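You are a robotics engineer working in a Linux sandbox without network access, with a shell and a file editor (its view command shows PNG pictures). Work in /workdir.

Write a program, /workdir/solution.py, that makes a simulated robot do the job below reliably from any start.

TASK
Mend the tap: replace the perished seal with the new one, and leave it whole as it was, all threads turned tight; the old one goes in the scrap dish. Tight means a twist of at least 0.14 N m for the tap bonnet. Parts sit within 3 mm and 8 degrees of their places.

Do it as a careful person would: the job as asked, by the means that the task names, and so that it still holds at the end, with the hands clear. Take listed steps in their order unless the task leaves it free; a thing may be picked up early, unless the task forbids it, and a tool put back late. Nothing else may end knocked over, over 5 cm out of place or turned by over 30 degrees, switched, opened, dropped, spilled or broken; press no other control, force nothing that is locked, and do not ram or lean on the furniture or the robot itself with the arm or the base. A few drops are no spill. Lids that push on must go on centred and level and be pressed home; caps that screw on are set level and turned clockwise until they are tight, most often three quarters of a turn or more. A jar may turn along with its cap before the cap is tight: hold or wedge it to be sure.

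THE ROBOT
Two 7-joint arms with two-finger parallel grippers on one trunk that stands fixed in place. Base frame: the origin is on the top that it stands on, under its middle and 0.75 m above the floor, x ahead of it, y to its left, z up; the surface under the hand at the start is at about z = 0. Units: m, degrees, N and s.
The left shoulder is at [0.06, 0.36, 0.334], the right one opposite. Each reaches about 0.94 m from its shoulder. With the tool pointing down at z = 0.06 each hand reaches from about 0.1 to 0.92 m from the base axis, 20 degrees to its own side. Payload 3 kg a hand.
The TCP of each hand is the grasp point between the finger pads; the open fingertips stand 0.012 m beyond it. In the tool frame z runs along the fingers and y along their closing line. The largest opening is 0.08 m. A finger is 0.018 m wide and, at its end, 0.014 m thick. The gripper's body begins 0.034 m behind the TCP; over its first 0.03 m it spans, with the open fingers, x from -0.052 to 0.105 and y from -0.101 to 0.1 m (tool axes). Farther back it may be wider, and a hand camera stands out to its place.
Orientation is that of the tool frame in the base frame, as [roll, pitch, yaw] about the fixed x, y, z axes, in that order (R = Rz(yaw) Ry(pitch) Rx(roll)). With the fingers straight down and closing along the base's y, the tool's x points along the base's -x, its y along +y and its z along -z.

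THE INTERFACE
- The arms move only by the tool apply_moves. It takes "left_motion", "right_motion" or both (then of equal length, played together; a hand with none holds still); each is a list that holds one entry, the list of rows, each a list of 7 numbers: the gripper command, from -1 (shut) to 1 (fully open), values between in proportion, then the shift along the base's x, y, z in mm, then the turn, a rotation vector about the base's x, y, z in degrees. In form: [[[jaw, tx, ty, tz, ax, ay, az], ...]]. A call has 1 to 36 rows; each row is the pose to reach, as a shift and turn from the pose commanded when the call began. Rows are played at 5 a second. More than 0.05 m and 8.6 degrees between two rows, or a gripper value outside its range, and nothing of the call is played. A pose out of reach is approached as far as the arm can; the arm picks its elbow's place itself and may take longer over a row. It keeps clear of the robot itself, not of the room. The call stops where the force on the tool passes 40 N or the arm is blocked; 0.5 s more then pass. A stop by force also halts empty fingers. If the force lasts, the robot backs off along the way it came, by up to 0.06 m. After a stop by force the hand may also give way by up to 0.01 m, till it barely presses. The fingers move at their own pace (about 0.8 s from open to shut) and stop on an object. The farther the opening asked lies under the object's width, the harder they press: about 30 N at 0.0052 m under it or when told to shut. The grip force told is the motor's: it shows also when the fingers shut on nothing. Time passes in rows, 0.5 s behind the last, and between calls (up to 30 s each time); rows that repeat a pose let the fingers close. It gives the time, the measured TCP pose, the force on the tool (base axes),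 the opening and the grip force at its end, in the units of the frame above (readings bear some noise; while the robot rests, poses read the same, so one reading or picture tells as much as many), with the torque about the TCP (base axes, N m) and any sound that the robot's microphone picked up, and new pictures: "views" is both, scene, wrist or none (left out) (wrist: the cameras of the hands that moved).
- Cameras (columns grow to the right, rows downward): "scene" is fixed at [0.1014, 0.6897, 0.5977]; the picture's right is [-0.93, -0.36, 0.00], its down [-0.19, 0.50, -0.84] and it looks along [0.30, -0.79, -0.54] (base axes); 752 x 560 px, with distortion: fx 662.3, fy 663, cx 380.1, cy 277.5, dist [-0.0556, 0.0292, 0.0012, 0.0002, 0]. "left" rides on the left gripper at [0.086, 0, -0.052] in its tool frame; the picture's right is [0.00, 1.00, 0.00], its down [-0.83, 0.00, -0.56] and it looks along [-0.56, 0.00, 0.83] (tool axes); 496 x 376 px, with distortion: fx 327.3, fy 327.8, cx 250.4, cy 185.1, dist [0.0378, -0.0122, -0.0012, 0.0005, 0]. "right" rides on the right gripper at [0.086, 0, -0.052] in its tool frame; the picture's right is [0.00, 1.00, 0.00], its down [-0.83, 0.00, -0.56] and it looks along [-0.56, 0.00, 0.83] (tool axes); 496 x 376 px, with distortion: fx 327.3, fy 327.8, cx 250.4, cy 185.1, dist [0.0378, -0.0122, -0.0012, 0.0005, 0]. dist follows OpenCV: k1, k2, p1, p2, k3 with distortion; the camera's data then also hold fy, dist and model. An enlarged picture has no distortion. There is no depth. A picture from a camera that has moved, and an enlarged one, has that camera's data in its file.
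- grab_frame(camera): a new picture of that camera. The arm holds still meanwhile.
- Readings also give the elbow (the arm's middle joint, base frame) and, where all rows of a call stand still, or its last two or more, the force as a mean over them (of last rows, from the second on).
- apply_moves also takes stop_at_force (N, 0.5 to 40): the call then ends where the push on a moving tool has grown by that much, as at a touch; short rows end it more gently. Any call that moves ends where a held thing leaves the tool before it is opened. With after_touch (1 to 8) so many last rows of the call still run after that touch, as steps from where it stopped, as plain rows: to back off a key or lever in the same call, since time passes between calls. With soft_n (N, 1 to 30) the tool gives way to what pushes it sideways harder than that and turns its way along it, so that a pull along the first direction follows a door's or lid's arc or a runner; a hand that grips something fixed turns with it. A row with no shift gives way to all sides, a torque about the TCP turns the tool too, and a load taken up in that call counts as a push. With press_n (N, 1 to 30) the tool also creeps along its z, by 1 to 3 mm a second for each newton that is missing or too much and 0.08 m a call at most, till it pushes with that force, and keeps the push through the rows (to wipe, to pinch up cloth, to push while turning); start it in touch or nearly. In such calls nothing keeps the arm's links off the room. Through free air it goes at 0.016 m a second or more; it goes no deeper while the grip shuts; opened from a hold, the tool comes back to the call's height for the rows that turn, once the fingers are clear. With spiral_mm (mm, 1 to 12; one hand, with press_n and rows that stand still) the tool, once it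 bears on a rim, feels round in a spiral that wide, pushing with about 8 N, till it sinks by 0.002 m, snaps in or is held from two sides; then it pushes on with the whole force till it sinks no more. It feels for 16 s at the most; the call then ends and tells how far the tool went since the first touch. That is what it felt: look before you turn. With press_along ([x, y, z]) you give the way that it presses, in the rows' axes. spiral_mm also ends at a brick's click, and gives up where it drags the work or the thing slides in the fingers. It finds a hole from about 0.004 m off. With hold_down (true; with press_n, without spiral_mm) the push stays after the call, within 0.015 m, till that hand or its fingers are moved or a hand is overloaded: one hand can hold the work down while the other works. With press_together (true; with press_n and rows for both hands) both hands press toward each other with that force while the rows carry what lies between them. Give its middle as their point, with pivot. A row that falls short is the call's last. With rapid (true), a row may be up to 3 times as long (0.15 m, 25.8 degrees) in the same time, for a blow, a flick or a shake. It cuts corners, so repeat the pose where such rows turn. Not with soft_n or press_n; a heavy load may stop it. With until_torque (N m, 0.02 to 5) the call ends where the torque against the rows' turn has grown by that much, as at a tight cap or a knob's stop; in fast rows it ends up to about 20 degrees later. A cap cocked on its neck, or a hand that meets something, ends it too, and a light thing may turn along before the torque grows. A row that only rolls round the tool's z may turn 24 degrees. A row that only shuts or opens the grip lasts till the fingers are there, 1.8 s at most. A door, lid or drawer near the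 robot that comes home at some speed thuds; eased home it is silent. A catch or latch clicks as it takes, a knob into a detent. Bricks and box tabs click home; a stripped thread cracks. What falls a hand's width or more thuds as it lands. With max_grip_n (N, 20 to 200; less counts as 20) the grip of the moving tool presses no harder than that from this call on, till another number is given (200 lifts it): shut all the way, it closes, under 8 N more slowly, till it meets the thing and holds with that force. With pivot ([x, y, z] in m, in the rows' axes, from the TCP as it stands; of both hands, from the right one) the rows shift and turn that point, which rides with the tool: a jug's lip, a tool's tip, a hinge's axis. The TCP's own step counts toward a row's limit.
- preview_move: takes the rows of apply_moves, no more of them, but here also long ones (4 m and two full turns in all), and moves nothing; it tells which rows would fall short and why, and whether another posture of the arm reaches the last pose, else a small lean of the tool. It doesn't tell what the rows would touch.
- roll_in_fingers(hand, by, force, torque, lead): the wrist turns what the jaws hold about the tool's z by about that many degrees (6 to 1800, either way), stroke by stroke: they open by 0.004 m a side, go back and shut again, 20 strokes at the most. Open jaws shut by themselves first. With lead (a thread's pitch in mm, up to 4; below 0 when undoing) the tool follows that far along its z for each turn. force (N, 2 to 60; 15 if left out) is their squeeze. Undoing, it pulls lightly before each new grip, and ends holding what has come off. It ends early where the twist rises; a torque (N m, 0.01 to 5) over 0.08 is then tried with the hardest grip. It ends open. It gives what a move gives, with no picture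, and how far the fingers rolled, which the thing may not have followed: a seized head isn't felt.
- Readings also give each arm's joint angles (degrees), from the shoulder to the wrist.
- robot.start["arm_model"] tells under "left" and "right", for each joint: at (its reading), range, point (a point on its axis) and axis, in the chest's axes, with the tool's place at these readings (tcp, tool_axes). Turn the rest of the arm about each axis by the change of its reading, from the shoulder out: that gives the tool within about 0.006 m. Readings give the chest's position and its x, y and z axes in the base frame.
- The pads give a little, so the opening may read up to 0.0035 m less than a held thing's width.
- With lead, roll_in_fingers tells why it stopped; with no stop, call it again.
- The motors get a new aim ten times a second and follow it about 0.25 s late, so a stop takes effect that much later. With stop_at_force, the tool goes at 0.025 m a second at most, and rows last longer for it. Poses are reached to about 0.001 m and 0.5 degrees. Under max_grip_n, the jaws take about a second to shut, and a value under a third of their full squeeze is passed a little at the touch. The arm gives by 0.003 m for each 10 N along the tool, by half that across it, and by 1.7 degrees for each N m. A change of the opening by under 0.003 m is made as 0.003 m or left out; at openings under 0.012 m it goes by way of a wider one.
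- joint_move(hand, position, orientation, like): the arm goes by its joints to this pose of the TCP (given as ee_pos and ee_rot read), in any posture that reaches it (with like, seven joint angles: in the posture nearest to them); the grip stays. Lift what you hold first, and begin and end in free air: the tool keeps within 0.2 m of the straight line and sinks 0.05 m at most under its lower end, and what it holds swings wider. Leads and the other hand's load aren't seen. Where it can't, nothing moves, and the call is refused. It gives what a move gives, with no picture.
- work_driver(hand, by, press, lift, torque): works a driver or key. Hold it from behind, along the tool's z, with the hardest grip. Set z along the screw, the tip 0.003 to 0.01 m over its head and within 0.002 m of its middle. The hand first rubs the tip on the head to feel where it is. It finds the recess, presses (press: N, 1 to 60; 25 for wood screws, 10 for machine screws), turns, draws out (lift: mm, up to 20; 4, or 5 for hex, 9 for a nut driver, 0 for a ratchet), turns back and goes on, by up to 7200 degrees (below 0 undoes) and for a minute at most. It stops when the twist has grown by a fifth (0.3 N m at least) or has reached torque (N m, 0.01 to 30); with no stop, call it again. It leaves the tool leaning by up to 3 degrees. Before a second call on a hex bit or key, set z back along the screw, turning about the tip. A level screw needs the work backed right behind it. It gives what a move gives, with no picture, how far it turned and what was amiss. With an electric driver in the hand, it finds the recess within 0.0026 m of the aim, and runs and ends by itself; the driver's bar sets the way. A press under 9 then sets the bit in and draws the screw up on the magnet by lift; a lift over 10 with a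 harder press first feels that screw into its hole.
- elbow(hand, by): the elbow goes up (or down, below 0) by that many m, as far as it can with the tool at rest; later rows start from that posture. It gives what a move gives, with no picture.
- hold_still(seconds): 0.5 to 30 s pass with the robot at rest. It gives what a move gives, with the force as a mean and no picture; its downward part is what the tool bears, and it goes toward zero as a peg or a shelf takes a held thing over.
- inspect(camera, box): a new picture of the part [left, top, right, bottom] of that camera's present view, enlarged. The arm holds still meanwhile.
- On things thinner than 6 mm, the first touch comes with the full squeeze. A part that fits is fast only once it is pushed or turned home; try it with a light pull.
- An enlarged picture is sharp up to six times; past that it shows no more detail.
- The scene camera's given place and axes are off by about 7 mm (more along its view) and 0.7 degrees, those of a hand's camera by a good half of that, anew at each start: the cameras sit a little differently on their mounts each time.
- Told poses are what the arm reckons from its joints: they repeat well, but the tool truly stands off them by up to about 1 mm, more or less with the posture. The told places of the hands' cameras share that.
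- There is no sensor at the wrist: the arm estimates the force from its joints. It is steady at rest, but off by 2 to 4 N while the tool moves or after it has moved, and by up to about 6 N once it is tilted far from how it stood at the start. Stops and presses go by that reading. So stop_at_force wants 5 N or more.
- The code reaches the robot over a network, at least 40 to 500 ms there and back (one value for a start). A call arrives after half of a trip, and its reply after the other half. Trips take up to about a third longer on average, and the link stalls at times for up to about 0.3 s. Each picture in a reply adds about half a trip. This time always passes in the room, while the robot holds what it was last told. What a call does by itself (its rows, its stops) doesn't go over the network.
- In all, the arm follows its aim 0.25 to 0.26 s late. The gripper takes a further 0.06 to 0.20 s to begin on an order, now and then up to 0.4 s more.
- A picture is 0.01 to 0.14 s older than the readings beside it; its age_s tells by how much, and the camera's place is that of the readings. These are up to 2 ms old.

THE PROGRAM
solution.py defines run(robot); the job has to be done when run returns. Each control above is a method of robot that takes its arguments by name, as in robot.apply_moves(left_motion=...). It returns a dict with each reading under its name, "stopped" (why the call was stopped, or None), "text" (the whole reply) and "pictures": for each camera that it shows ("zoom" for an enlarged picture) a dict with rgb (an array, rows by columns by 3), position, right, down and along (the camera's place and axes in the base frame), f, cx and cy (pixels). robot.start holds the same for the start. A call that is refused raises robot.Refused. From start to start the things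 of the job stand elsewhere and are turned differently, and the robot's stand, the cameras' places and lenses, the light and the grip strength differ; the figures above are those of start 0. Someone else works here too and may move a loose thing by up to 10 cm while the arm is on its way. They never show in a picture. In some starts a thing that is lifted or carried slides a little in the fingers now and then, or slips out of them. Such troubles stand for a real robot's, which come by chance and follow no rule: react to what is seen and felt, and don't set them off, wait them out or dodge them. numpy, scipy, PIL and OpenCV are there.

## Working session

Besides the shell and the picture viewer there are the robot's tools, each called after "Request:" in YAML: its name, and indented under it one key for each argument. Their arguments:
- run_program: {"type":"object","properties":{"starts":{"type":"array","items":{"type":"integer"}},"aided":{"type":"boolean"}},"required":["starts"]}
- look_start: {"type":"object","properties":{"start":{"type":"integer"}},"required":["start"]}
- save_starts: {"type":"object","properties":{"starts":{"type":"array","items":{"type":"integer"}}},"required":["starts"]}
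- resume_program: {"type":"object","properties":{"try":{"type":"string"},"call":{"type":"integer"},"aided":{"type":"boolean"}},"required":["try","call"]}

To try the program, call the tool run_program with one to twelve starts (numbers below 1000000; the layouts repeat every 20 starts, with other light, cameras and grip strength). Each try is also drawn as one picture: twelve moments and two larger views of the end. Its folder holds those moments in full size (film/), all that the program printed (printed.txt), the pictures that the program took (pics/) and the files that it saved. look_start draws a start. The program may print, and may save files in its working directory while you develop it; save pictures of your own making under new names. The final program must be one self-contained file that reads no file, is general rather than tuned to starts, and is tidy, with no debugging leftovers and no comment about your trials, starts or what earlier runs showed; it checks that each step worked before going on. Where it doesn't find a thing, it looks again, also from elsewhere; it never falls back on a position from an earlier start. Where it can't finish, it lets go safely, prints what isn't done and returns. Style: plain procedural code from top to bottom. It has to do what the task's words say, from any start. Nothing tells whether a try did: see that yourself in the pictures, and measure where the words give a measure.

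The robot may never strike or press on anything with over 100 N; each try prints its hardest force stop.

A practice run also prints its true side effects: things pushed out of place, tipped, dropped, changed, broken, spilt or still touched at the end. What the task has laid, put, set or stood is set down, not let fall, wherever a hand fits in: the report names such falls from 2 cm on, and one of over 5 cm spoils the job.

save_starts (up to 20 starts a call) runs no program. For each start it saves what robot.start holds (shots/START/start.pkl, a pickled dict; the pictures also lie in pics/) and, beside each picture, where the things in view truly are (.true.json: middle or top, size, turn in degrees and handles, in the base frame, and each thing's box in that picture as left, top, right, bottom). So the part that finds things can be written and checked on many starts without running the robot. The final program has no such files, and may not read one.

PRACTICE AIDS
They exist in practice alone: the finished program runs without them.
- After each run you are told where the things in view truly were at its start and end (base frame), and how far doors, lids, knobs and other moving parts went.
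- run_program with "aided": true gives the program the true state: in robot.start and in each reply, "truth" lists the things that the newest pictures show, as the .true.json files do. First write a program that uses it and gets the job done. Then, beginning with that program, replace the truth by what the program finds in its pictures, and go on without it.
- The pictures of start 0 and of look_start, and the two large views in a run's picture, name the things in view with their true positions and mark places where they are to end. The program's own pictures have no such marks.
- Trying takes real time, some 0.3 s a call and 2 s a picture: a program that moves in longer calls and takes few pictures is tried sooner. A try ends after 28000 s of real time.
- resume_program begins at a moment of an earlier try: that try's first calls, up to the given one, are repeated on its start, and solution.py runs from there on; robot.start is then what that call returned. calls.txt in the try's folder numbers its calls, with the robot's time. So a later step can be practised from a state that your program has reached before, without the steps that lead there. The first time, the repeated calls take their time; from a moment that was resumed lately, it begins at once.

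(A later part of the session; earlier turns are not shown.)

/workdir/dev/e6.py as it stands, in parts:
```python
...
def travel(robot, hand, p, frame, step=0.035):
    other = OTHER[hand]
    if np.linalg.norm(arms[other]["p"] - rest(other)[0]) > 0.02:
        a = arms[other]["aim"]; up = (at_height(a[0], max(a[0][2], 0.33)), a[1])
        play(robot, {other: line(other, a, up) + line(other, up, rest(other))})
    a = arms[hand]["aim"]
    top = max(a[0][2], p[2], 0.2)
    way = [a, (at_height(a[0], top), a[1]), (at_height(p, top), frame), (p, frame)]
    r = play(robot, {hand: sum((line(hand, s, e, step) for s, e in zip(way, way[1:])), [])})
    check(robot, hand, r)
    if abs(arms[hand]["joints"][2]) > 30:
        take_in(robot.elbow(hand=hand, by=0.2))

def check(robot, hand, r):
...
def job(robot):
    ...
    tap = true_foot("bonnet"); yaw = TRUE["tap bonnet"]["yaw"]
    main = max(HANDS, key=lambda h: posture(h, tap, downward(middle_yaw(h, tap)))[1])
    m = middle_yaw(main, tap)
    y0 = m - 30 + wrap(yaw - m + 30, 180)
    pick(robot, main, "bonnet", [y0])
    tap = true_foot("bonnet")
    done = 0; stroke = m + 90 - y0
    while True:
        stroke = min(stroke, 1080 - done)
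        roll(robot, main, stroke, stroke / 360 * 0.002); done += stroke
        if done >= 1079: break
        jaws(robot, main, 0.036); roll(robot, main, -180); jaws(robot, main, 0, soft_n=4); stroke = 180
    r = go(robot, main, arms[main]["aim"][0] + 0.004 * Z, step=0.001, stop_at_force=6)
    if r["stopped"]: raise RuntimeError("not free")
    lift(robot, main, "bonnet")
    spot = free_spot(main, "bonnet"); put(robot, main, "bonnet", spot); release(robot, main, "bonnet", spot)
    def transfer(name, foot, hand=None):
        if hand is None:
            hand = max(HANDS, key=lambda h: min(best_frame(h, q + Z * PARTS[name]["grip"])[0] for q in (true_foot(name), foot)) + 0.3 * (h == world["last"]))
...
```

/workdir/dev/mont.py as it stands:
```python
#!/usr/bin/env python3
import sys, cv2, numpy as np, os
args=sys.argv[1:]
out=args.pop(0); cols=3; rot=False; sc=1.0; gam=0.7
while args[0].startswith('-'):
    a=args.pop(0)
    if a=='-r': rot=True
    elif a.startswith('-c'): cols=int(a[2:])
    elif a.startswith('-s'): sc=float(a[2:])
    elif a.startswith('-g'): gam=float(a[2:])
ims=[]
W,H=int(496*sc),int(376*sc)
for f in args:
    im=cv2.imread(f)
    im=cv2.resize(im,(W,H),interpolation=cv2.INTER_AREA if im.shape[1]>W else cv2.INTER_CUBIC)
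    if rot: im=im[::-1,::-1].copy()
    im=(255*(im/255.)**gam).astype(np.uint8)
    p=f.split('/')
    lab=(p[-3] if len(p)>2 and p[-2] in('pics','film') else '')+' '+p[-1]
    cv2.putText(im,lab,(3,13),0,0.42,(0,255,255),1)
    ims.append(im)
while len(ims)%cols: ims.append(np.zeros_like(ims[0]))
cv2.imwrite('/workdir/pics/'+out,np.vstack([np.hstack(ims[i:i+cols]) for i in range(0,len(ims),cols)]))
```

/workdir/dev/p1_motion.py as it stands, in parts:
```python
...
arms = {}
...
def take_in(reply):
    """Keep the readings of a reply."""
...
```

```bash
cd /workdir/runs; for d in 007*; do echo == $d; grep -v '^#\|   T \|head pan\|changed by as much' $d/trace.txt | cut -c1-220; done
```

```text
== 007_start1
gave up not free
== 007_start3
gave up not free
== 007_start5
   H held bonnet [ 0.2  0.8 23.3] tilt 0
   H held bonnet [-0.4  1.2 22.8] tilt 0
put bonnet [-0.2  0.7 -0.1]
   H held spring [-0.   0.5  9.8] tilt 0
   H held spring [0.1 1.4 9.8] tilt 1
put spring [-0.1 -0.2  0.1]
   ! ['right hand out of reach, approached as far as the arm can: row 1']
   H held old seal [-1.3 -0.1 16.8] tilt 0
   ! ['heard: thud', 'stopped in row 11 (right hand): the held thing left the tool; the commanded pose is now the measured one']
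SLIPPED at [0.2857 0.0809 0.2005] 136.8
gave up slip
== 007_start7
gave up not free
```

```bash
cd /workdir/runs; grep '^#' 007_start3/trace.txt | sed -n '5,40p' | cut -c1-170; tail -22 007_start5/trace.txt | cut -c1-250; cd 007_start5/pics; /workdir/dev/mont.py a1.png -r -c4 -s0.8 -g0.8 $(ls *_zoom.png | tail -11) $(ls *_right.png | tail -1)
```

```text
#3 8s pick/travel l [0.4003, 0.5603, 0.36] [180.0, -0.3, -160.2] F [-0.2, -0.7, -0.2] Tz 0.25 o 0.08 0.1 j [-12, -29, -16, 142, -8, 66, -3]
#4 16s pick/travel r [0.2271, 0.0038, 0.1851] [-179.9, 0.0, -99.1] F [0.7, -0.7, -1.0] Tz -0.04 o 0.0355 0.1 j [40, -11, 26, 155, 8, 35, -22]
#6 18s pick/go r [0.2271, 0.0036, 0.1401] [-179.9, 0.0, -99.1] F [1.9, -0.7, -0.4] Tz -0.11 o 0.0355 0.0 j [39, -3, 27, 156, 3, 27, -18]
#7 20s pick/jaws r [0.2268, 0.0036, 0.1403] [-179.9, 0.0, -99.0] F [0.1, -1.2, -0.2] Tz -0.06 o 0.0085 30.5 j [39, -3, 27, 156, 3, 27, -18]
#8 22s roll r [0.2278, 0.0047, 0.1411] [-179.9, -0.1, 20.6] F [2.6, 1.8, 0.0] Tz -0.14 o 0.0085 30.1 j [44, -3, 22, 156, 3, 26, -137]
#9 23s jaws r [0.227, 0.004, 0.1406] [-179.9, 0.0, 20.4] F [2.4, 0.0, 0.5] Tz -0.14 o 0.0355 0.1 j [44, -3, 22, 156, 3, 26, -137]
#10 26s roll r [0.2269, 0.0034, 0.1404] [179.8, 0.0, -160.1] F [-0.1, -1.8, -0.6] Tz -0.14 o 0.0355 0.0 j [35, -4, 31, 156, 4, 26, 42]
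#11 28s jaws r [0.2263, 0.004, 0.1405] [179.8, 0.0, -159.6] F [-0.3, 1.4, 1.6] Tz -0.13 o 0.0085 29.8 j [35, -3, 31, 156, 4, 26, 42]
#12 31s roll r [0.2267, 0.0041, 0.1413] [179.9, 0.0, 20.3] F [2.3, -0.1, -0.3] Tz -0.08 o 0.0085 29.8 j [44, -3, 22, 156, 2, 27, -137]
#13 32s jaws r [0.2267, 0.0041, 0.1412] [179.9, 0.0, 20.3] F [1.9, -0.2, -0.6] Tz -0.1 o 0.0355 0.0 j [44, -3, 22, 156, 2, 27, -137]
#14 35s roll r [0.2264, 0.0036, 0.1414] [-179.9, 0.1, -160.3] F [3.1, 0.2, -0.9] Tz -0.18 o 0.0355 0.0 j [34, -4, 32, 156, 4, 27, 43]
#15 37s jaws r [0.2263, 0.0039, 0.1413] [180.0, 0.1, -159.8] F [1.3, 0.3, -1.4] Tz -0.19 o 0.0085 30.0 j [34, -4, 32, 156, 4, 27, 42]
#16 39s roll r [0.2266, 0.0041, 0.1424] [180.0, 0.0, 20.6] F [2.6, -1.9, -0.1] Tz -0.25 o 0.0085 30.3 j [44, -4, 22, 156, 3, 27, -137]
#17 40s jaws r [0.2266, 0.004, 0.1423] [180.0, 0.1, 20.5] F [2.2, -2.1, -0.6] Tz -0.28 o 0.0355 0.0 j [43, -4, 22, 156, 3, 27, -137]
#18 43s roll r [0.2266, 0.0035, 0.1427] [-179.8, 0.2, -159.9] F [2.7, -1.0, -0.7] Tz -0.1 o 0.0355 0.0 j [33, -4, 33, 156, 4, 27, 42]
#19 45s jaws r [0.2264, 0.0039, 0.1426] [179.7, 0.0, -159.5] F [1.1, 1.5, -0.1] Tz -0.03 o 0.0085 30.7 j [34, -4, 33, 156, 5, 27, 41]
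#20 48s roll r [0.2263, 0.004, 0.1437] [179.9, 0.0, 20.5] F [3.7, -0.5, -0.4] Tz -0.14 o 0.0085 30.1 j [43, -4, 23, 156, 3, 27, -137]
#21 49s jaws r [0.2263, 0.004, 0.1437] [179.9, 0.0, 20.4] F [3.1, -0.4, -0.8] Tz -0.16 o 0.0355 0.0 j [43, -4, 23, 156, 3, 27, -137]
#22 52s roll r [0.2266, 0.0034, 0.1441] [180.0, 0.2, -159.8] F [0.1, -0.4, 0.5] Tz 0.05 o 0.0355 0.1 j [33, -4, 34, 156, 5, 27, 42]
#23 54s jaws r [0.2264, 0.0039, 0.144] [180.0, 0.2, -159.6] F [-0.1, 1.6, -0.9] Tz 0.08 o 0.0085 29.3 j [33, -4, 34, 156, 5, 27, 42]
#24 56s roll r [0.2263, 0.0038, 0.1448] [180.0, 0.2, 20.6] F [2.5, 0.2, 1.2] Tz -0.26 o 0.0085 30.5 j [44, -4, 22, 156, 4, 28, -138]
#25 58s jaws r [0.2263, 0.0038, 0.1447] [180.0, 0.2, 20.6] F [2.3, 0.1, 0.8] Tz -0.24 o 0.0355 0.0 j [44, -4, 22, 156, 4, 28, -138]
#26 60s roll r [0.227, 0.0041, 0.1445] [-179.7, -0.1, -160.0] F [0.5, -2.8, -0.1] Tz -0.06 o 0.0355 0.0 j [32, -4, 34, 156, 5, 28, 42]
#27 62s jaws r [0.2267, 0.004, 0.1446] [180.0, 0.3, -159.6] F [1.3, -1.2, 0.4] Tz 0.04 o 0.0085 30.0 j [32, -4, 34, 156, 5, 27, 42]
#28 65s roll r [0.226, 0.0039, 0.1456] [-179.9, 0.2, 20.4] F [-0.3, -0.8, 1.9] Tz -0.06 o 0.0085 29.9 j [44, -4, 22, 156, 4, 28, -138]
#29 67s jaws r [0.226, 0.0039, 0.1455] [180.0, 0.2, 20.5] F [4.1, -0.9, -0.2] Tz -0.04 o 0.0355 0.0 j [44, -4, 22, 156, 4, 28, -138]
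#30 69s roll r [0.2265, 0.0039, 0.1459] [-179.8, 0.0, -160.1] F [2.4, -0.1, -1.0] Tz -0.1 o 0.0355 0.1 j [32, -5, 34, 156, 5, 28, 42]
#31 71s jaws r [0.2263, 0.004, 0.1459] [-179.8, 0.0, -159.6] F [1.9, -1.7, -0.9] Tz -0.14 o 0.0085 29.4 j [32, -5, 34, 156, 5, 28, 41]
#32 73s roll r [0.2263, 0.004, 0.1462] [-179.9, 0.0, -98.7] F [1.4, -2.1, 2.2] Tz -0.12 o 0.0085 30.0 j [36, -4, 30, 156, 5, 28, -19]
#33 74s go r [0.2263, 0.004, 0.1462] [-179.9, 0.0, -98.9] F [1.1, -2.1, 2.0] Tz -0.14 o 0.0085 29.9 j [36, -4, 30, 156, 5, 28, -19]
put spring [-0.1 -0.2  0.1]
#55 109s transfer/release/jaws l [0.3718, -0.2082, 0.026] [179.8, 0.1, 103.6] F [1.2, -1.9, 0.2] Tz 0.1 o 0.0339 0.1 j [40, 47, 22, 102, -27, 37, 2]
#56 111s transfer/release/go l [0.3719, -0.2078, 0.076] [179.7, 0.2, 103.6] F [-0.9, -0.6, -1.9] Tz -0.06 o 0.0339 0.0 j [38, 41, 24, 104, -25, 41, 0]
   T done spring bonnet [0.261, -0.144, 0.041] y-83.0 t0; spring [0.373, -0.208, 0.016] y-156.0 t0; old seal [0.325, -0.019, 0.098] y-105.0 t0; new seal [0.188, -0.037, 0.023] y-108.0 t0
#58 119s transfer/pick/travel l [0.3981, 0.5029, 0.3572] [-179.7, -0.2, -167.1] F [-0.5, -2.7, -1.1] Tz -0.08 o 0.0339 0.0 j [-14, -34, -8, 147, -5, 67, -6]
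#59 120s transfer/pick/travel l [0.4005, 0.5604, 0.3599] [-179.6, -0.2, -160.1] F [-1.8, -2.6, -0.1] Tz -0.01 o 0.0339 0.1 j [-17, -29, -12, 142, -6, 66, -6]
#60 127s transfer/pick/travel r [0.3245, -0.0195, 0.1594] [-180.0, -0.3, 172.1] F [0.0, 0.3, -0.5] Tz 0.08 o 0.0365 0.1 j [14, -2, 39, 150, 3, 32, 58]
#61 128s transfer/pick/travel r [0.3245, -0.0193, 0.1599] [179.9, -0.3, 172.2] F [0.1, 0.3, -0.5] Tz 0.09 o 0.0365 0.0 j [14, -2, 38, 150, 3, 31, 58]
   ! ['right hand out of reach, approached as far as the arm can: row 1']
   T pick old seal bonnet [0.261, -0.144, 0.041] y-83.0 t0; spring [0.373, -0.208, 0.016] y-156.0 t0; old seal [0.325, -0.019, 0.098] y-105.0 t0; new seal [0.188, -0.037, 0.023] y-108.0 t0
#63 130s transfer/pick/go r [0.3245, -0.019, 0.1146] [179.9, -0.3, 172.2] F [1.1, -0.3, 0.2] Tz 0.2 o 0.0365 0.1 j [14, 7, 36, 150, -10, 24, 67]
#64 132s transfer/pick/jaws r [0.3244, -0.019, 0.1145] [179.9, -0.3, 172.2] F [1.0, -0.2, 0.3] Tz 0.21 o 0.0057 35.8 j [14, 7, 36, 150, -10, 24, 67]
#65 134s transfer/lift/go r [0.3238, -0.0188, 0.1748] [179.9, -0.3, 172.2] F [0.3, -0.9, -0.3] Tz -0.01 o 0.0069 33.3 j [14, -5, 38, 150, 6, 34, 56]
   H held old seal [-1.3 -0.1 16.8] tilt 0
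#67 137s transfer/put/travel r [0.2857, 0.0809, 0.2005] [179.8, 0.0, -131.4] F [0.5, -0.4, 0.0] Tz 0.11 o 0.0 24.3 j [21, 3, 41, 137, -3, 40, 16]
   ! ['heard: thud', 'stopped in row 11 (right hand): the held thing left the tool; the commanded pose is now the measured one']
SLIPPED at [0.2857 0.0809 0.2005] 136.8
   T slip bonnet [0.261, -0.144, 0.041] y-83.0 t0; spring [0.373, -0.208, 0.016] y-156.0 t0; old seal [0.263, 0.078, 0.013] y-144.0 t100; new seal [0.188, -0.037, 0.023] y-108.0 t0
   T slip+3 bonnet [0.261, -0.144, 0.041] y-83.0 t0; spring [0.373, -0.208, 0.016] y-156.0 t0; old seal [0.263, 0.078, 0.013] y-145.0 t100; new seal [0.188, -0.037, 0.023] y-108.0 t0
#71 144s transfer/put/travel/check/go r [0.3153, 0.0804, 0.3502] [-179.8, -25.0, -179.9] F [1.1, 0.5, -1.3] Tz -0.04 o 0.0797 0.1 j [17, 2, 36, 113, 19, 82, 48]
   T after bonnet [0.261, -0.144, 0.041] y-83.0 t0; spring [0.373, -0.208, 0.016] y-156.0 t0; old seal [0.263, 0.078, 0.013] y-145.0 t100; new seal [0.188, -0.037, 0.023] y-108.0 t0
gave up slip
```

View /workdir/pics/a1.png

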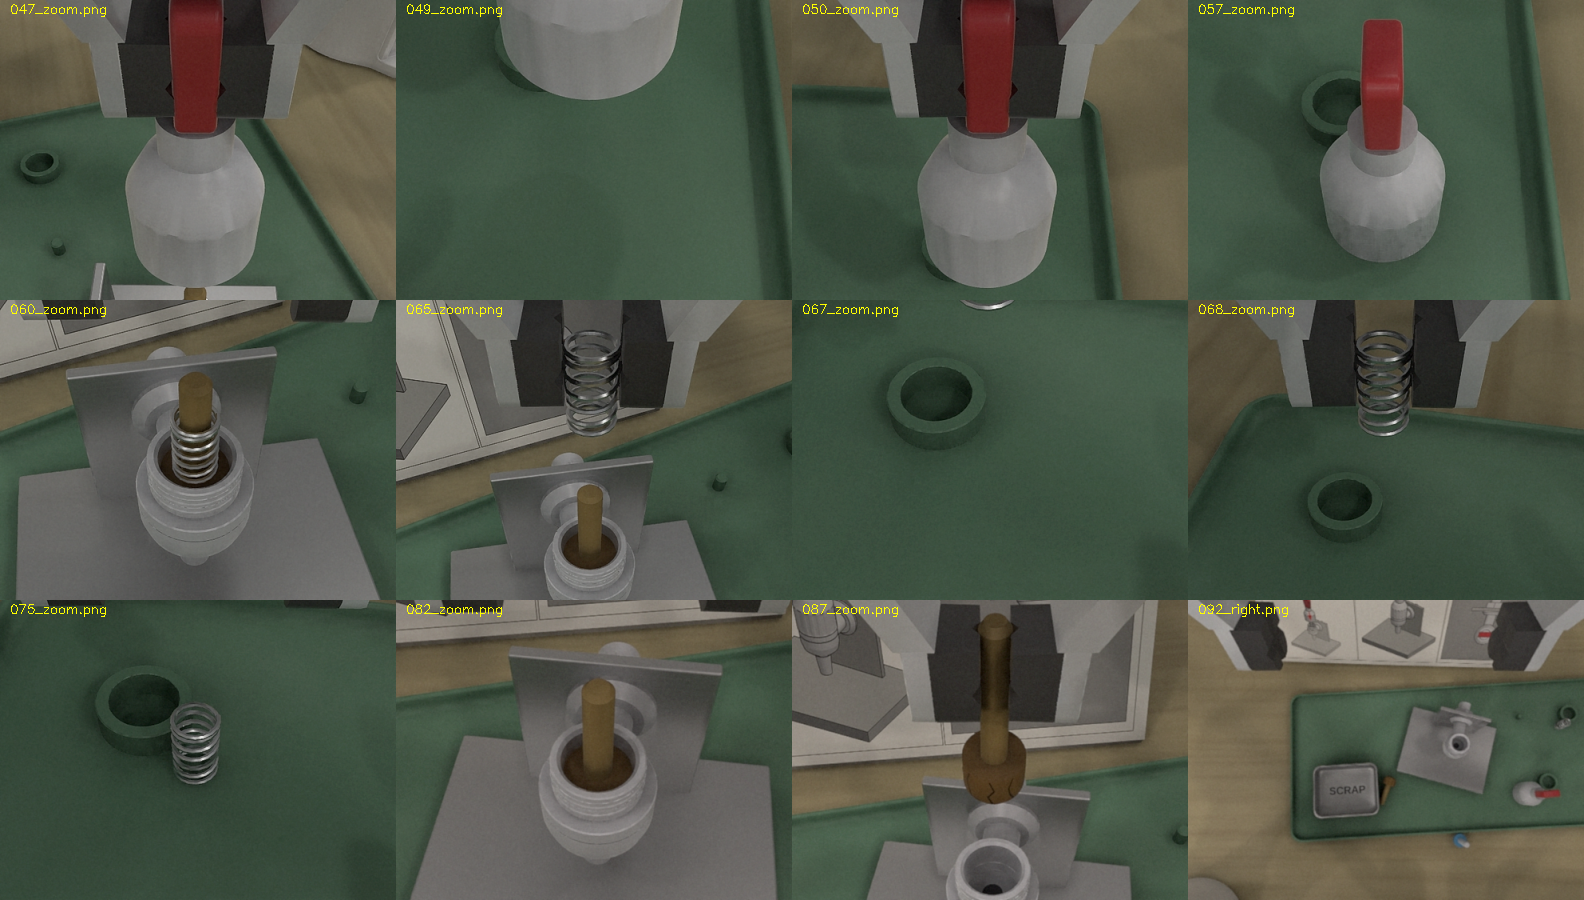

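```bash
cd /workdir; python3 - <<'EOF'
s=open('dev/e6.py').read()
s=s.replace("min(stroke, 1080 - done)","min(stroke, 1100 - done)").replace("done >= 1079","done >= 1099")
s=s.replace("""    if abs(arms[hand]["joints"][2]) > 30:
        take_in(robot.elbow(hand=hand, by=0.2))
""","")
open('dev/e6.py','w').write(s)
EOF
cat dev/p1_motion.py dev/p2_survey.py dev/e6.py dev/dbg.py > solution.py
```

```text
(no output)
```

Request:
run_program:
  starts: [0,1,2,3,4,6,7,8,9,13,16,18]
  aided: true

```text
start 0: the program ran to its end; ended at 288 s after 161 calls; force stops 0; side effects: none; picture: runs/008_start0/film.png
truly, at the start (base frame, m): tap stand middle [0.346, -0.018, 0.049], turned -97.0 degrees; new seal middle [0.262, -0.203, 0.028], turned -134.0 degrees; tap bonnet middle [0.339, -0.017, 0.117], turned -97.0 degrees; tap scrap top [0.306, 0.179, 0.009], turned -89.0 degrees; tap leaflet middle [0.598, -0.063, 0.133], turned -91.0 degrees; tap kit tray middle [0.354, 0.01, 0.007], turned -89.0 degrees; scrap dish middle [0.306, 0.179, 0.016], turned -89.0 degrees
truly, at the end (base frame, m): tap stand middle [0.347, -0.018, 0.049], turned -97.0 degrees; new seal middle [0.339, -0.017, 0.098], turned -71.0 degrees; tap bonnet middle [0.339, -0.017, 0.117], turned -10.0 degrees; perished seal middle [0.308, 0.177, 0.032], turned -112.0 degrees; tap scrap top [0.306, 0.179, 0.009], turned -89.0 degrees; tap kit tray middle [0.354, 0.01, 0.007], turned -89.0 degrees; tap leaflet middle [0.598, -0.063, 0.133], turned -91.0 degrees; scrap dish middle [0.306, 0.179, 0.016], turned -89.0 degrees
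put bonnet [ 0.5  0.2 -0.4]
put spring [0.5 0.2 0.1]
put old seal [-0.1 -0.3 -0.3]
put new seal [ 0.8 -0.2 -0.6]
put spring [ 0.1  0.  -0.3]
put bonnet [-0.5  0.1 -0.6]
engage at -9.0 orig -97.0
tight after 1080
real s 439 cpu 4

start 1: the program ran to its end; ended at 276 s after 140 calls; force stops 0; side effects: none; picture: runs/008_start1/film.png
truly, at the start (base frame, m): tap stand middle [0.317, 0.051, 0.049], turned -86.0 degrees; new seal middle [0.255, -0.139, 0.028], turned 76.0 degrees; tap bonnet middle [0.309, 0.05, 0.117], turned -86.0 degrees; tap scrap top [0.261, 0.265, 0.009], turned -88.0 degrees; tap leaflet middle [0.571, 0.03, 0.133], turned -93.0 degrees; scrap dish middle [0.261, 0.265, 0.016], turned -88.0 degrees; tap kit tray middle [0.311, 0.097, 0.007], turned -88.0 degrees
truly, at the end (base frame, m): tap stand middle [0.316, 0.051, 0.049], turned -86.0 degrees; new seal middle [0.31, 0.05, 0.098], turned 138.0 degrees; tap bonnet middle [0.309, 0.05, 0.118], turned -165.0 degrees; perished seal middle [0.261, 0.266, 0.032], turned 17.0 degrees; tap scrap top [0.261, 0.265, 0.009], turned -88.0 degrees; tap kit tray middle [0.311, 0.097, 0.007], turned -88.0 degrees; tap leaflet middle [0.571, 0.03, 0.133], turned -93.0 degrees; scrap dish middle [0.261, 0.265, 0.016], turned -88.0 degrees
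put bonnet [ 0.3 -0.  -0.4]
put spring [-0.7 -0.2  0.4]
put old seal [ 0.5  0.5 -0.1]
put new seal [ 0.6 -0.2  0.7]
put spring [-0.3  0.  30.8]
put bonnet [ 0.5  0.  -0.8]
engage at 13.0 orig -86.0
tight after 900
real s 391 cpu 4

start 2: the program ran to its end; ended at 276 s after 139 calls; force stops 0; side effects: none; picture: runs/008_start2/film.png
truly, at the start (base frame, m): tap stand middle [0.251, -0.014, 0.049], turned -77.0 degrees; new seal middle [0.198, -0.262, 0.028], turned 49.0 degrees; tap bonnet middle [0.243, -0.016, 0.117], turned -77.0 degrees; tap scrap top [0.163, 0.138, 0.009], turned -81.0 degrees; tap leaflet middle [0.525, -0.027, 0.133], turned -92.0 degrees
truly, at the end (base frame, m): tap stand middle [0.25, -0.015, 0.049], turned -77.0 degrees; new seal middle [0.198, -0.262, 0.028], turned 49.0 degrees; tap bonnet middle [0.243, -0.016, 0.118], turned 167.0 degrees; perished seal middle [0.157, 0.136, 0.032], turned -11.0 degrees; tap scrap top [0.163, 0.138, 0.009], turned -81.0 degrees; tap kit tray middle [0.234, -0.023, 0.007], turned -81.0 degrees; scrap dish middle [0.163, 0.138, 0.016], turned -81.0 degrees; tap leaflet middle [0.525, -0.027, 0.133], turned -92.0 degrees
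put spring [ 0.  -0.2 -0.1]
put old seal [ 0.3 -0.2  0.3]
UNEXPECTED None True
put new seal [-0.7  0.3 -2.7]
put spring [-0.6  0.  -2.3]
put bonnet [ 0.1  0.3 -0.2]
engage at -19.0 orig -77.0
tight after 900
real s 380 cpu 4

start 3: the program ran to its end; ended at 117 s after 57 calls; force stops 0; side effects: none; picture: runs/008_start3/film.png
truly, at the start (base frame, m): tap stand middle [0.234, 0.003, 0.049], turned -99.0 degrees; new seal middle [0.156, -0.141, 0.028], turned -98.0 degrees; tap bonnet middle [0.227, 0.004, 0.117], turned -99.0 degrees; tap scrap top [0.192, 0.2, 0.009], turned -89.0 degrees; tap leaflet middle [0.523, 0.041, 0.133], turned -89.0 degrees; scrap dish middle [0.192, 0.2, 0.016], turned -89.0 degrees; tap kit tray middle [0.241, 0.031, 0.007], turned -89.0 degrees
truly, at the end (base frame, m): tap stand middle [0.234, 0.003, 0.049], turned -98.0 degrees; new seal middle [0.156, -0.141, 0.028], turned -98.0 degrees; tap spring middle [0.341, -0.097, 0.016], turned -106.0 degrees; tap bonnet middle [0.276, 0.175, 0.041], turned -97.0 degrees; perished seal middle [0.226, 0.004, 0.098], turned -98.0 degrees; tap scrap top [0.192, 0.2, 0.009], turned -89.0 degrees; tap leaflet middle [0.523, 0.041, 0.133], turned -89.0 degrees; tap kit tray middle [0.241, 0.031, 0.007], turned -89.0 degrees; scrap dish middle [0.192, 0.2, 0.016], turned -89.0 degrees
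put bonnet [-0.4 -0.1  0.3]
SLIPPED at [ 0.3402 -0.096   0.0675] 110.2
gave up slip
real s 184 cpu 2

start 4: the program ran to its end; ended at 259 s after 137 calls; force stops 0; side effects: none; picture: runs/008_start4/film.png
truly, at the start (base frame, m): tap stand middle [0.379, -0.061, 0.049], turned -75.0 degrees; new seal middle [0.204, -0.172, 0.023], turned 28.0 degrees; tap bonnet middle [0.372, -0.063, 0.117], turned -75.0 degrees; tap scrap top [0.31, 0.126, 0.009], turned -88.0 degrees; tap leaflet middle [0.617, -0.231, 0.133], turned -88.0 degrees; scrap dish middle [0.31, 0.126, 0.016], turned -88.0 degrees; tap kit tray middle [0.361, -0.042, 0.007], turned -88.0 degrees
truly, at the end (base frame, m): tap stand middle [0.379, -0.061, 0.049], turned -75.0 degrees; new seal middle [0.372, -0.063, 0.098], turned -42.0 degrees; tap bonnet middle [0.371, -0.063, 0.118], turned 179.0 degrees; tap scrap top [0.309, 0.126, 0.009], turned -88.0 degrees; tap kit tray middle [0.361, -0.042, 0.007], turned -88.0 degrees; scrap dish middle [0.309, 0.126, 0.016], turned -88.0 degrees; tap leaflet middle [0.617, -0.231, 0.133], turned -88.0 degrees
put spring [ 0.5  0.5 -0.4]
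put old seal [0.  0.8 0. ]
put new seal [ 0.  -0.5 -0.2]
MOVED spring
put spring [ 0.2 -0.4 -0.4]
put bonnet [-0.2  0.  -0.1]
engage at -8.0 orig -75.0
tight after 900
real s 373 cpu 4

start 6: the program ran to its end; ended at 108 s after 54 calls; force stops 0; side effects: none; picture: runs/008_start6/film.png
truly, at the start (base frame, m): tap stand middle [0.394, 0.096, 0.049], turned -77.0 degrees; new seal middle [0.293, -0.109, 0.028], turned -154.0 degrees; tap bonnet middle [0.386, 0.095, 0.117], turned -77.0 degrees; tap scrap top [0.32, 0.255, 0.009], turned -91.0 degrees; tap leaflet middle [0.619, 0.017, 0.133], turned -90.0 degrees; scrap dish middle [0.32, 0.255, 0.016], turned -91.0 degrees
truly, at the end (base frame, m): tap stand middle [0.393, 0.097, 0.049], turned -77.0 degrees; new seal middle [0.293, -0.108, 0.028], turned -154.0 degrees; tap spring middle [0.371, 0.153, 0.024], turned -69.0 degrees; tap bonnet middle [0.275, 0.032, 0.041], turned -119.0 degrees; perished seal middle [0.386, 0.095, 0.098], turned -77.0 degrees; tap scrap top [0.32, 0.255, 0.009], turned -91.0 degrees; scrap dish middle [0.32, 0.255, 0.016], turned -91.0 degrees; tap kit tray middle [0.361, 0.084, 0.007], turned -91.0 degrees; tap leaflet middle [0.619, 0.017, 0.133], turned -90.0 degrees
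put bonnet [-0.2  0.1  0. ]
SLIPPED at [0.3867 0.1918 0.2005] 101.0
gave up slip
real s 170 cpu 3

start 7: the program ran to its end; ended at 328 s after 169 calls; force stops 0; side effects: none; picture: runs/008_start7/film.png
truly, at the start (base frame, m): tap stand middle [0.28, -0.03, 0.049], turned -99.0 degrees; new seal middle [0.207, -0.131, 0.028], turned 32.0 degrees; tap bonnet middle [0.273, -0.028, 0.117], turned -99.0 degrees; tap scrap top [0.254, 0.147, 0.009], turned -96.0 degrees; tap leaflet middle [0.559, -0.076, 0.133], turned -89.0 degrees; scrap dish middle [0.254, 0.147, 0.016], turned -96.0 degrees
truly, at the end (base frame, m): tap stand middle [0.281, -0.029, 0.049], turned -99.0 degrees; new seal middle [0.273, -0.028, 0.098], turned 99.0 degrees; tap bonnet middle [0.273, -0.028, 0.117], turned -106.0 degrees; perished seal middle [0.253, 0.146, 0.032], turned 4.0 degrees; tap scrap top [0.254, 0.147, 0.009], turned -96.0 degrees; tap kit tray middle [0.282, -0.027, 0.007], turned -96.0 degrees; scrap dish middle [0.254, 0.147, 0.016], turned -96.0 degrees; tap leaflet middle [0.559, -0.076, 0.133], turned -89.0 degrees
put bonnet [0.2 0.2 0.1]
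put spring [-0.1 -0.6  0.2]
put old seal [0.2 0.8 0.4]
put new seal [ 0.3  0.7 12.4]
put spring [ 0.3  0.3 -1.2]
put bonnet [ 0.2 -0.1  5.6]
engage at -16.0 orig -99.0
tight after 1170
real s 463 cpu 4

start 8: the program ran to its end; ended at 342 s after 159 calls; force stops 0; side effects: none; picture: runs/008_start8/film.png
truly, at the start (base frame, m): tap stand middle [0.308, -0.007, 0.049], turned -106.0 degrees; new seal middle [0.231, -0.213, 0.028], turned -160.0 degrees; tap bonnet middle [0.301, -0.005, 0.117], turned -106.0 degrees; tap scrap top [0.294, 0.14, 0.009], turned -92.0 degrees; tap leaflet middle [0.61, -0.038, 0.133], turned -84.0 degrees; tap kit tray middle [0.333, -0.032, 0.007], turned -92.0 degrees
truly, at the end (base frame, m): tap stand middle [0.308, -0.007, 0.049], turned -106.0 degrees; new seal middle [0.301, -0.005, 0.098], turned -68.0 degrees; tap bonnet middle [0.301, -0.005, 0.117], turned -12.0 degrees; perished seal middle [0.284, 0.13, 0.032], turned -38.0 degrees; tap scrap top [0.294, 0.14, 0.009], turned -92.0 degrees; tap kit tray middle [0.333, -0.032, 0.007], turned -92.0 degrees; scrap dish middle [0.294, 0.14, 0.016], turned -92.0 degrees; tap leaflet middle [0.61, -0.038, 0.133], turned -84.0 degrees
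put bonnet [-0.1  0.6  0.1]
put spring [0.  0.1 2.7]
put old seal [-0.3  0.3  0.7]
put new seal [ 0.2  0.4 -0.4]
put spring [ 0.3 -0.2 -0.9]
put bonnet [-0.1  0.2 -0.7]
engage at -11.0 orig -106.0
tight after 1080
real s 474 cpu 5

start 9: the program ran to its end; ended at 110 s after 57 calls; force stops 0; side effects: none; picture: runs/008_start9/film.png
truly, at the start (base frame, m): tap stand middle [0.375, -0.043, 0.049], turned -90.0 degrees; new seal middle [0.27, -0.087, 0.028], turned 172.0 degrees; tap bonnet middle [0.367, -0.043, 0.117], turned -90.0 degrees; tap scrap top [0.272, 0.107, 0.009], turned -84.0 degrees; tap leaflet middle [0.614, 0.015, 0.133], turned -87.0 degrees; scrap dish middle [0.272, 0.107, 0.016], turned -84.0 degrees
truly, at the end (base frame, m): tap stand middle [0.374, -0.043, 0.049], turned -90.0 degrees; new seal middle [0.27, -0.087, 0.028], turned 172.0 degrees; tap spring middle [0.371, -0.257, 0.016], turned -94.0 degrees; tap bonnet middle [0.372, 0.08, 0.041], turned -57.0 degrees; perished seal middle [0.367, -0.043, 0.098], turned -90.0 degrees; tap scrap top [0.272, 0.107, 0.009], turned -84.0 degrees; tap kit tray middle [0.335, -0.057, 0.007], turned -84.0 degrees; tap leaflet middle [0.614, 0.015, 0.133], turned -87.0 degrees; scrap dish middle [0.272, 0.107, 0.016], turned -84.0 degrees
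put bonnet [ 0.1  0.1 -0.1]
SLIPPED at [ 0.3718 -0.2554  0.0658] 101.6
gave up slip
real s 172 cpu 3

start 13: the program ran to its end; ended at 295 s after 156 calls; force stops 0; side effects: none; picture: runs/008_start13/film.png
truly, at the start (base frame, m): tap stand middle [0.226, 0.008, 0.049], turned -82.0 degrees; new seal middle [0.147, -0.056, 0.028], turned 56.0 degrees; tap bonnet middle [0.218, 0.007, 0.117], turned -82.0 degrees; tap leaflet middle [0.507, 0.05, 0.133], turned -88.0 degrees; tap kit tray middle [0.23, 0.023, 0.007], turned -81.0 degrees
truly, at the end (base frame, m): tap stand middle [0.225, 0.008, 0.049], turned -82.0 degrees; new seal middle [0.217, 0.007, 0.098], turned 48.0 degrees; tap bonnet middle [0.218, 0.007, 0.117], turned 23.0 degrees; perished seal middle [0.145, 0.182, 0.032], turned 77.0 degrees; tap scrap top [0.158, 0.184, 0.009], turned -81.0 degrees; tap kit tray middle [0.23, 0.023, 0.007], turned -81.0 degrees; scrap dish middle [0.158, 0.184, 0.016], turned -81.0 degrees; tap leaflet middle [0.507, 0.05, 0.133], turned -88.0 degrees
put bonnet [0.2 0.3 0.6]
put spring [ 0.7 -0.1 -0.6]
put old seal [-0.6  0.3  0.2]
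put new seal [-0.4  0.1  0.2]
put spring [ 0.8  0.3 -1.3]
put bonnet [ 0.  -0.5 -0.2]
engage at 22.0 orig -82.0
tight after 1080
real s 469 cpu 4

start 16: the program ran to its end; ended at 293 s after 135 calls; force stops 0; side effects: none; picture: runs/008_start16/film.png
truly, at the start (base frame, m): tap stand middle [0.343, 0.137, 0.049], turned -88.0 degrees; new seal middle [0.246, 0.22, 0.028], turned 104.0 degrees; tap bonnet middle [0.335, 0.137, 0.117], turned -88.0 degrees; tap scrap top [0.273, 0.307, 0.009], turned -84.0 degrees; tap leaflet middle [0.609, 0.097, 0.133], turned -94.0 degrees; tap kit tray middle [0.335, 0.143, 0.007], turned -84.0 degrees; scrap dish middle [0.273, 0.307, 0.016], turned -84.0 degrees
truly, at the end (base frame, m): tap stand middle [0.343, 0.137, 0.049], turned -88.0 degrees; new seal middle [0.336, 0.137, 0.098], turned 18.0 degrees; tap bonnet middle [0.335, 0.137, 0.118], turned -157.0 degrees; perished seal middle [0.272, 0.311, 0.032], turned 26.0 degrees; tap scrap top [0.273, 0.307, 0.009], turned -84.0 degrees; tap kit tray middle [0.335, 0.143, 0.007], turned -84.0 degrees; scrap dish middle [0.273, 0.307, 0.016], turned -84.0 degrees; tap leaflet middle [0.609, 0.097, 0.133], turned -94.0 degrees
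put bonnet [0.5 0.4 0.2]
put spring [-0.2 -0.  -0.3]
put old seal [-0.4  0.5 -0.2]
put new seal [0.  0.1 0.2]
put spring [ 0.   0.4 -0.6]
put bonnet [-0.4 -0.3 -0.2]
engage at 16.0 orig -88.0
tight after 900
real s 424 cpu 3

start 18: the program ran to its end; ended at 254 s after 135 calls; force stops 0; side effects: none; picture: runs/008_start18/film.png
truly, at the start (base frame, m): tap stand middle [0.291, -0.137, 0.049], turned -112.0 degrees; new seal middle [0.181, -0.093, 0.028], turned 22.0 degrees; tap bonnet middle [0.284, -0.134, 0.117], turned -112.0 degrees; tap scrap top [0.211, 0.068, 0.009], turned -87.0 degrees; tap leaflet middle [0.514, -0.065, 0.133], turned -91.0 degrees
truly, at the end (base frame, m): tap stand middle [0.291, -0.137, 0.049], turned -112.0 degrees; new seal middle [0.284, -0.135, 0.098], turned -15.0 degrees; tap bonnet middle [0.284, -0.134, 0.118], turned 166.0 degrees; perished seal middle [0.216, 0.07, 0.032], turned -149.0 degrees; tap scrap top [0.211, 0.068, 0.009], turned -87.0 degrees; tap kit tray middle [0.265, -0.099, 0.007], turned -87.0 degrees; tap leaflet middle [0.514, -0.065, 0.133], turned -91.0 degrees; scrap dish middle [0.211, 0.068, 0.016], turned -87.0 degrees
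put bonnet [ 0.5 -0.1  0.5]
put spring [0.5 0.4 0.1]
put old seal [-0.1 -0.4  0.3]
put new seal [ 0.2 -0.9 -0.2]
put spring [-0.1 -0.3 -0.7]
put bonnet [ 0.3 -0.3  0. ]
engage at -21.0 orig -112.0
tight after 900
real s 381 cpu 4
```

```bash
cd /workdir/runs; for d in 008*; do echo -n "$d: "; grep '   H' $d/trace.txt | sed 's/   H held //; s/  */ /g; s/ tilt /t/' | tr '\n' ';'; echo; done; grep -h '!' 008*/trace.txt | grep -v 'changed by as\|head pan' | cut -c1-200| sort | uniq -c; for s in 3 6 9; do grep -B5 -A2 SLIPPED 008_start$s/trace.txt | cut -c1-210| grep -v '   T [tp]'; done; grep -B3 -A3 MOVED 008_start4/trace.txt | cut -c1-210
```

```text
008_start0: bonnet [-0.2 -0.8 23.2]t0;bonnet [-0. -0.5 23.2]t0;spring [0.4 0.1 9.7]t1;spring [-0.3 -0.1 9.7]t0;old seal [ 0.1 -0.1 17.1]t0;old seal [-0.1 0.9 17. ]t1;new seal [ 0.4 -0.4 16. ]t0;new seal [ 0.7 -0.2 16.1]t0;spring [-0.7 -1.2 9.6]t1;spring [ 0.2 -0.2 9.9]t1;bonnet [-0.4 -0.7 22.7]t0;bonnet [-0.4 0.1 22.2]t1;
008_start1: bonnet [-0. -0. 22.8]t0;bonnet [-0.1 0.1 22.8]t0;spring [ 0.3 0.4 10.4]t1;spring [0.5 0. 9.7]t0;old seal [-0.6 -0.2 16.9]t0;old seal [-0.3 -0.6 16.5]t0;new seal [-0.4 -0. 17.8]t0;new seal [-0.2 -0.3 17.7]t0;spring [ 0.8 -0.7 8.6]t0;spring [1.1 0.2 9.1]t0;bonnet [-0.8 0.3 22.5]t0;bonnet [-0.6 -0.6 22.4]t0;
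008_start13: bonnet [ 0.5 -0. 23.1]t0;bonnet [ 0.3 -0.3 23.4]t0;spring [-1.2 -0. 9.9]t1;spring [-0.6 -0.5 9.1]t1;old seal [ 0.1 0.5 17. ]t0;old seal [-0.8 -0.1 17. ]t0;new seal [-0. -0.1 17.5]t0;new seal [-0.3 -0. 16.9]t0;spring [-0. -0.2 9. ]t0;spring [ 0.9 -0.1 8.7]t0;bonnet [-0.6 -0.4 22.8]t0;bonnet [-0.6 0.3 22.3]t0;
008_start16: bonnet [ 0.6 -0.4 23. ]t0;bonnet [ 0.8 -0.2 22.3]t0;spring [-0.6 -0. 10.5]t1;spring [-0.6 -0.3 8.6]t1;old seal [-0.1 -0.4 16.5]t1;old seal [ 1.3 0.7 16.9]t0;new seal [-0.1 -0.2 17.4]t0;new seal [-0.7 -0.5 16.9]t0;spring [-0.2 0. 9.2]t0;spring [-0.2 0.3 8.8]t0;bonnet [ 0.5 -0.8 22.5]t0;bonnet [ 0.5 1. 22.6]t0;
008_start18: bonnet [ 0.1 0.1 23.4]t0;bonnet [-0.7 0.1 23. ]t0;spring [-0.7 0.2 9.8]t0;spring [-1. 0.7 10.5]t0;old seal [-0.1 0.6 17.3]t1;old seal [ 0.9 -0.1 16.9]t1;new seal [ 0. 0.3 16.9]t0;new seal [ 0.4 0.8 16.1]t1;spring [-0.8 0.1 10. ]t0;spring [-0.7 0.2 9.3]t0;bonnet [ 0.3 0. 23. ]t0;bonnet [ 0.4 0.2 22.7]t1;
008_start2: bonnet [ 0.2 -0.2 22.7]t0;bonnet [ 0.2 -0.9 22.6]t0;spring [-1. -0. 9.1]t1;spring [-0.4 -0.7 9.7]t1;old seal [ 0.4 0.6 17.5]t0;old seal [ 0.6 0. 17.4]t1;new seal [ -1.8 -0.5 368.7]t0;new seal [-91.4 233.2 146.7]t0;spring [-0.8 -1.3 10.2]t0;spring [-0.7 0.3 9.2]t0;bonnet [-0.9 -0.6 23. ]t0;bonnet [-0. -0.3 22.9]t0;
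008_start3: bonnet [ 0.6 0.1 23.6]t0;bonnet [ 0.8 -0.1 23.7]t0;spring [-0.8 -0.3 9.7]t0;spring [ 0.1 -0.5 9.9]t0;
008_start4: bonnet [ 0.5 -0.7 22.8]t0;bonnet [ 0.8 -0.4 22.5]t0;spring [0.4 0.2 9.9]t0;spring [ 0.8 -0.1 9.4]t0;old seal [ 0.4 0.5 16.7]t0;old seal [ 0.9 -0.6 17.2]t0;new seal [-0.1 0. 16.4]t0;new seal [ 0. -0.2 17.3]t0;spring [ 0.5 -0.5 9.4]t0;spring [-0.9 0.4 9.6]t0;bonnet [-0.4 -0.1 22.5]t0;bonnet [-0.1 0.1 23.3]t0;
008_start6: bonnet [ 0. -0.2 23.1]t0;bonnet [-0.4 0.9 23.4]t0;spring [-0.5 0. 9.2]t0;
008_start7: bonnet [ 0. 0.9 22.7]t0;bonnet [ 0.3 0.5 23.1]t0;spring [-0.6 -0.1 9.6]t1;spring [-0.3 0.9 10.8]t1;old seal [-0.4 -0.3 17.8]t0;old seal [ 0. 0.2 17.9]t0;new seal [ 0.1 0.8 16.7]t0;new seal [-0.8 0.6 16.1]t1;spring [-0.1 0.5 8.8]t0;spring [-0.9 0.6 8.4]t0;bonnet [-0.7 0.4 22.9]t0;bonnet [-2.1 0.8 22.9]t0;
008_start8: bonnet [-0.2 0.2 22.7]t0;bonnet [ 0.1 -0.3 22.5]t0;spring [ 0. -0.4 9.9]t0;spring [-0.4 0.2 12.2]t1;old seal [ 0.1 0.1 17.5]t1;old seal [ 0.9 -0.8 17.5]t0;new seal [ 0.6 0.1 16.8]t0;new seal [-0.1 -0.1 16.1]t0;spring [-0.5 0.2 8.9]t0;spring [ 0.1 -0. 9.1]t0;bonnet [ 0.2 -0. 22.8]t0;bonnet [-0.3 -0.1 22.5]t0;
008_start9: bonnet [-0. -0.4 22.8]t0;bonnet [ 0. 0.1 22.9]t0;spring [ 0.4 -0.4 10.8]t1;spring [ 0.4 -0.5 10.6]t0;
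      1    ! ['heard: thud', 'stopped in row 8 (right hand): the held thing left the tool; the commanded pose is now the measured one']
      1    ! ['stopped in row 1 (left hand): the held thing left the tool; the commanded pose is now the measured one']
      1    ! ['stopped in row 3 (left hand): the held thing left the tool; the commanded pose is now the measured one']
      1    ! ['stopped in row 3 (right hand): the held thing left the tool; the commanded pose is now the measured one']
      1    ! ['stopped in row 4 (left hand): the held thing left the tool; the commanded pose is now the measured one']
#50 108s transfer/put/travel r [0.3401, -0.0965, 0.0859] [179.9, 0.1, 178.5] F [1.7, -1.7, 0.6] Tz -0.06 o 0.013 29.8 j [25, 6, 17, 159, -6, 16, 49]
   H held spring [ 0.1 -0.5  9.9] tilt 0
#53 110s transfer/put/go r [0.3402, -0.096, 0.0675] [-180.0, 0.0, 178.5] F [3.0, 0.2, -2.3] Tz 0.03 o 0.0 23.9 j [26, 10, 14, 158, -11, 13, 53]
   ! ['stopped in row 3 (right hand): the held thing left the tool; the commanded pose is now the measured one']
SLIPPED at [ 0.3402 -0.096   0.0675] 110.2
   T slip bonnet [0.276, 0.175, 0.041] y-97.0 t0; spring [0.341, -0.097, 0.016] y-106.0 t0; old seal [0.226, 0.004, 0.098] y-98.0 t0; new seal [0.156, -0.141, 0.028] y-98.0 t0
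   T slip+3 bonnet [0.276, 0.175, 0.041] y-97.0 t0; spring [0.341, -0.097, 0.016] y-106.0 t0; old seal [0.226, 0.004, 0.098] y-98.0 t0; new seal [0.156, -0.141, 0.028] y-98.0 t0
#47 96s transfer/pick/jaws r [0.3858, 0.0953, 0.1078] [180.0, 0.2, -170.7] F [-1.6, -0.2, 1.8] Tz 0.06 o 0.0133 24.6 j [32, 24, 22, 125, -16, 33, 56]
#48 98s transfer/lift/go r [0.3855, 0.0949, 0.1682] [180.0, 0.2, -170.8] F [-1.6, -0.2, 1.0] Tz -0.26 o 0.0129 24.8 j [30, 17, 24, 125, -11, 40, 53]
   H held spring [-0.5  0.   9.2] tilt 0
#50 101s transfer/put/travel r [0.3867, 0.1918, 0.2005] [-179.8, 0.1, -133.2] F [-0.6, -2.8, 2.0] Tz -0.02 o 0.0 19.8 j [33, 27, 30, 105, -17, 52, 23]
   ! ['heard: thud', 'stopped in row 8 (right hand): the held thing left the tool; the commanded pose is now the measured one']
SLIPPED at [0.3867 0.1918 0.2005] 101.0
   T slip bonnet [0.275, 0.032, 0.041] y-119.0 t0; spring [0.371, 0.153, 0.024] y-69.0 t90; old seal [0.386, 0.095, 0.098] y-77.0 t0; new seal [0.293, -0.108, 0.028] y-154.0 t0
   T slip+3 bonnet [0.275, 0.032, 0.041] y-119.0 t0; spring [0.371, 0.153, 0.024] y-69.0 t90; old seal [0.386, 0.095, 0.098] y-77.0 t0; new seal [0.293, -0.108, 0.028] y-154.0 t0
#50 100s transfer/put/travel l [0.3716, -0.2563, 0.0856] [180.0, 0.1, 102.2] F [0.4, -0.5, 0.7] Tz 0.11 o 0.013 31.5 j [44, 46, 22, 92, -22, 46, -2]
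   H held spring [ 0.4 -0.5 10.6] tilt 0
#53 102s transfer/put/go l [0.3718, -0.2554, 0.0658] [180.0, 0.1, 102.2] F [0.4, 0.0, -0.8] Tz 0.13 o 0.0 24.2 j [45, 48, 21, 92, -22, 45, -2]
   ! ['stopped in row 3 (left hand): the held thing left the tool; the commanded pose is now the measured one']
SLIPPED at [ 0.3718 -0.2554  0.0658] 101.6
   T slip bonnet [0.372, 0.08, 0.041] y-57.0 t0; spring [0.371, -0.257, 0.016] y-94.0 t0; old seal [0.367, -0.043, 0.098] y-90.0 t0; new seal [0.27, -0.087, 0.028] y172.0 t0
   T slip+3 bonnet [0.372, 0.08, 0.041] y-57.0 t0; spring [0.371, -0.257, 0.016] y-94.0 t0; old seal [0.367, -0.043, 0.098] y-90.0 t0; new seal [0.27, -0.087, 0.028] y172.0 t0
   T done new seal bonnet [0.388, 0.08, 0.041] y-55.0 t0; spring [0.372, -0.223, 0.016] y7.0 t0; old seal [0.302, 0.129, 0.032] y25.0 t0; new seal [0.372, -0.063, 0.098] y-42.0 t0
#86 163s transfer/pick/travel l [0.3716, -0.2229, 0.0707] [-179.8, 0.2, 103.2] F [0.1, 0.2, -0.6] Tz -0.01 o 0.0369 0.1 j [37, 44, 28, 100, -28, 43, 2]
   T pick spring bonnet [0.388, 0.08, 0.041] y-55.0 t0; spring [0.432, -0.213, 0.016] y69.0 t0; old seal [0.302, 0.129, 0.032] y25.0 t0; new seal [0.372, -0.063, 0.098] y-42.0 t0
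MOVED spring
#88 169s transfer/pick/travel l [0.4323, -0.2131, 0.0704] [-179.9, 0.0, -177.1] F [-1.4, 0.6, 0.5] Tz -0.09 o 0.0369 0.1 j [43, 45, 16, 94, -16, 43, 69]
   T pick spring bonnet [0.388, 0.08, 0.041] y-55.0 t0; spring [0.433, -0.213, 0.016] y69.0 t0; old seal [0.302, 0.129, 0.032] y25.0 t0; new seal [0.372, -0.063, 0.098] y-42.0 t0
#90 171s transfer/pick/go l [0.4335, -0.2132, 0.0263] [-179.9, 0.0, -177.1] F [-0.1, -0.8, 1.6] Tz -0.21 o 0.0369 0.1 j [44, 50, 14, 92, -17, 40, 70]
```

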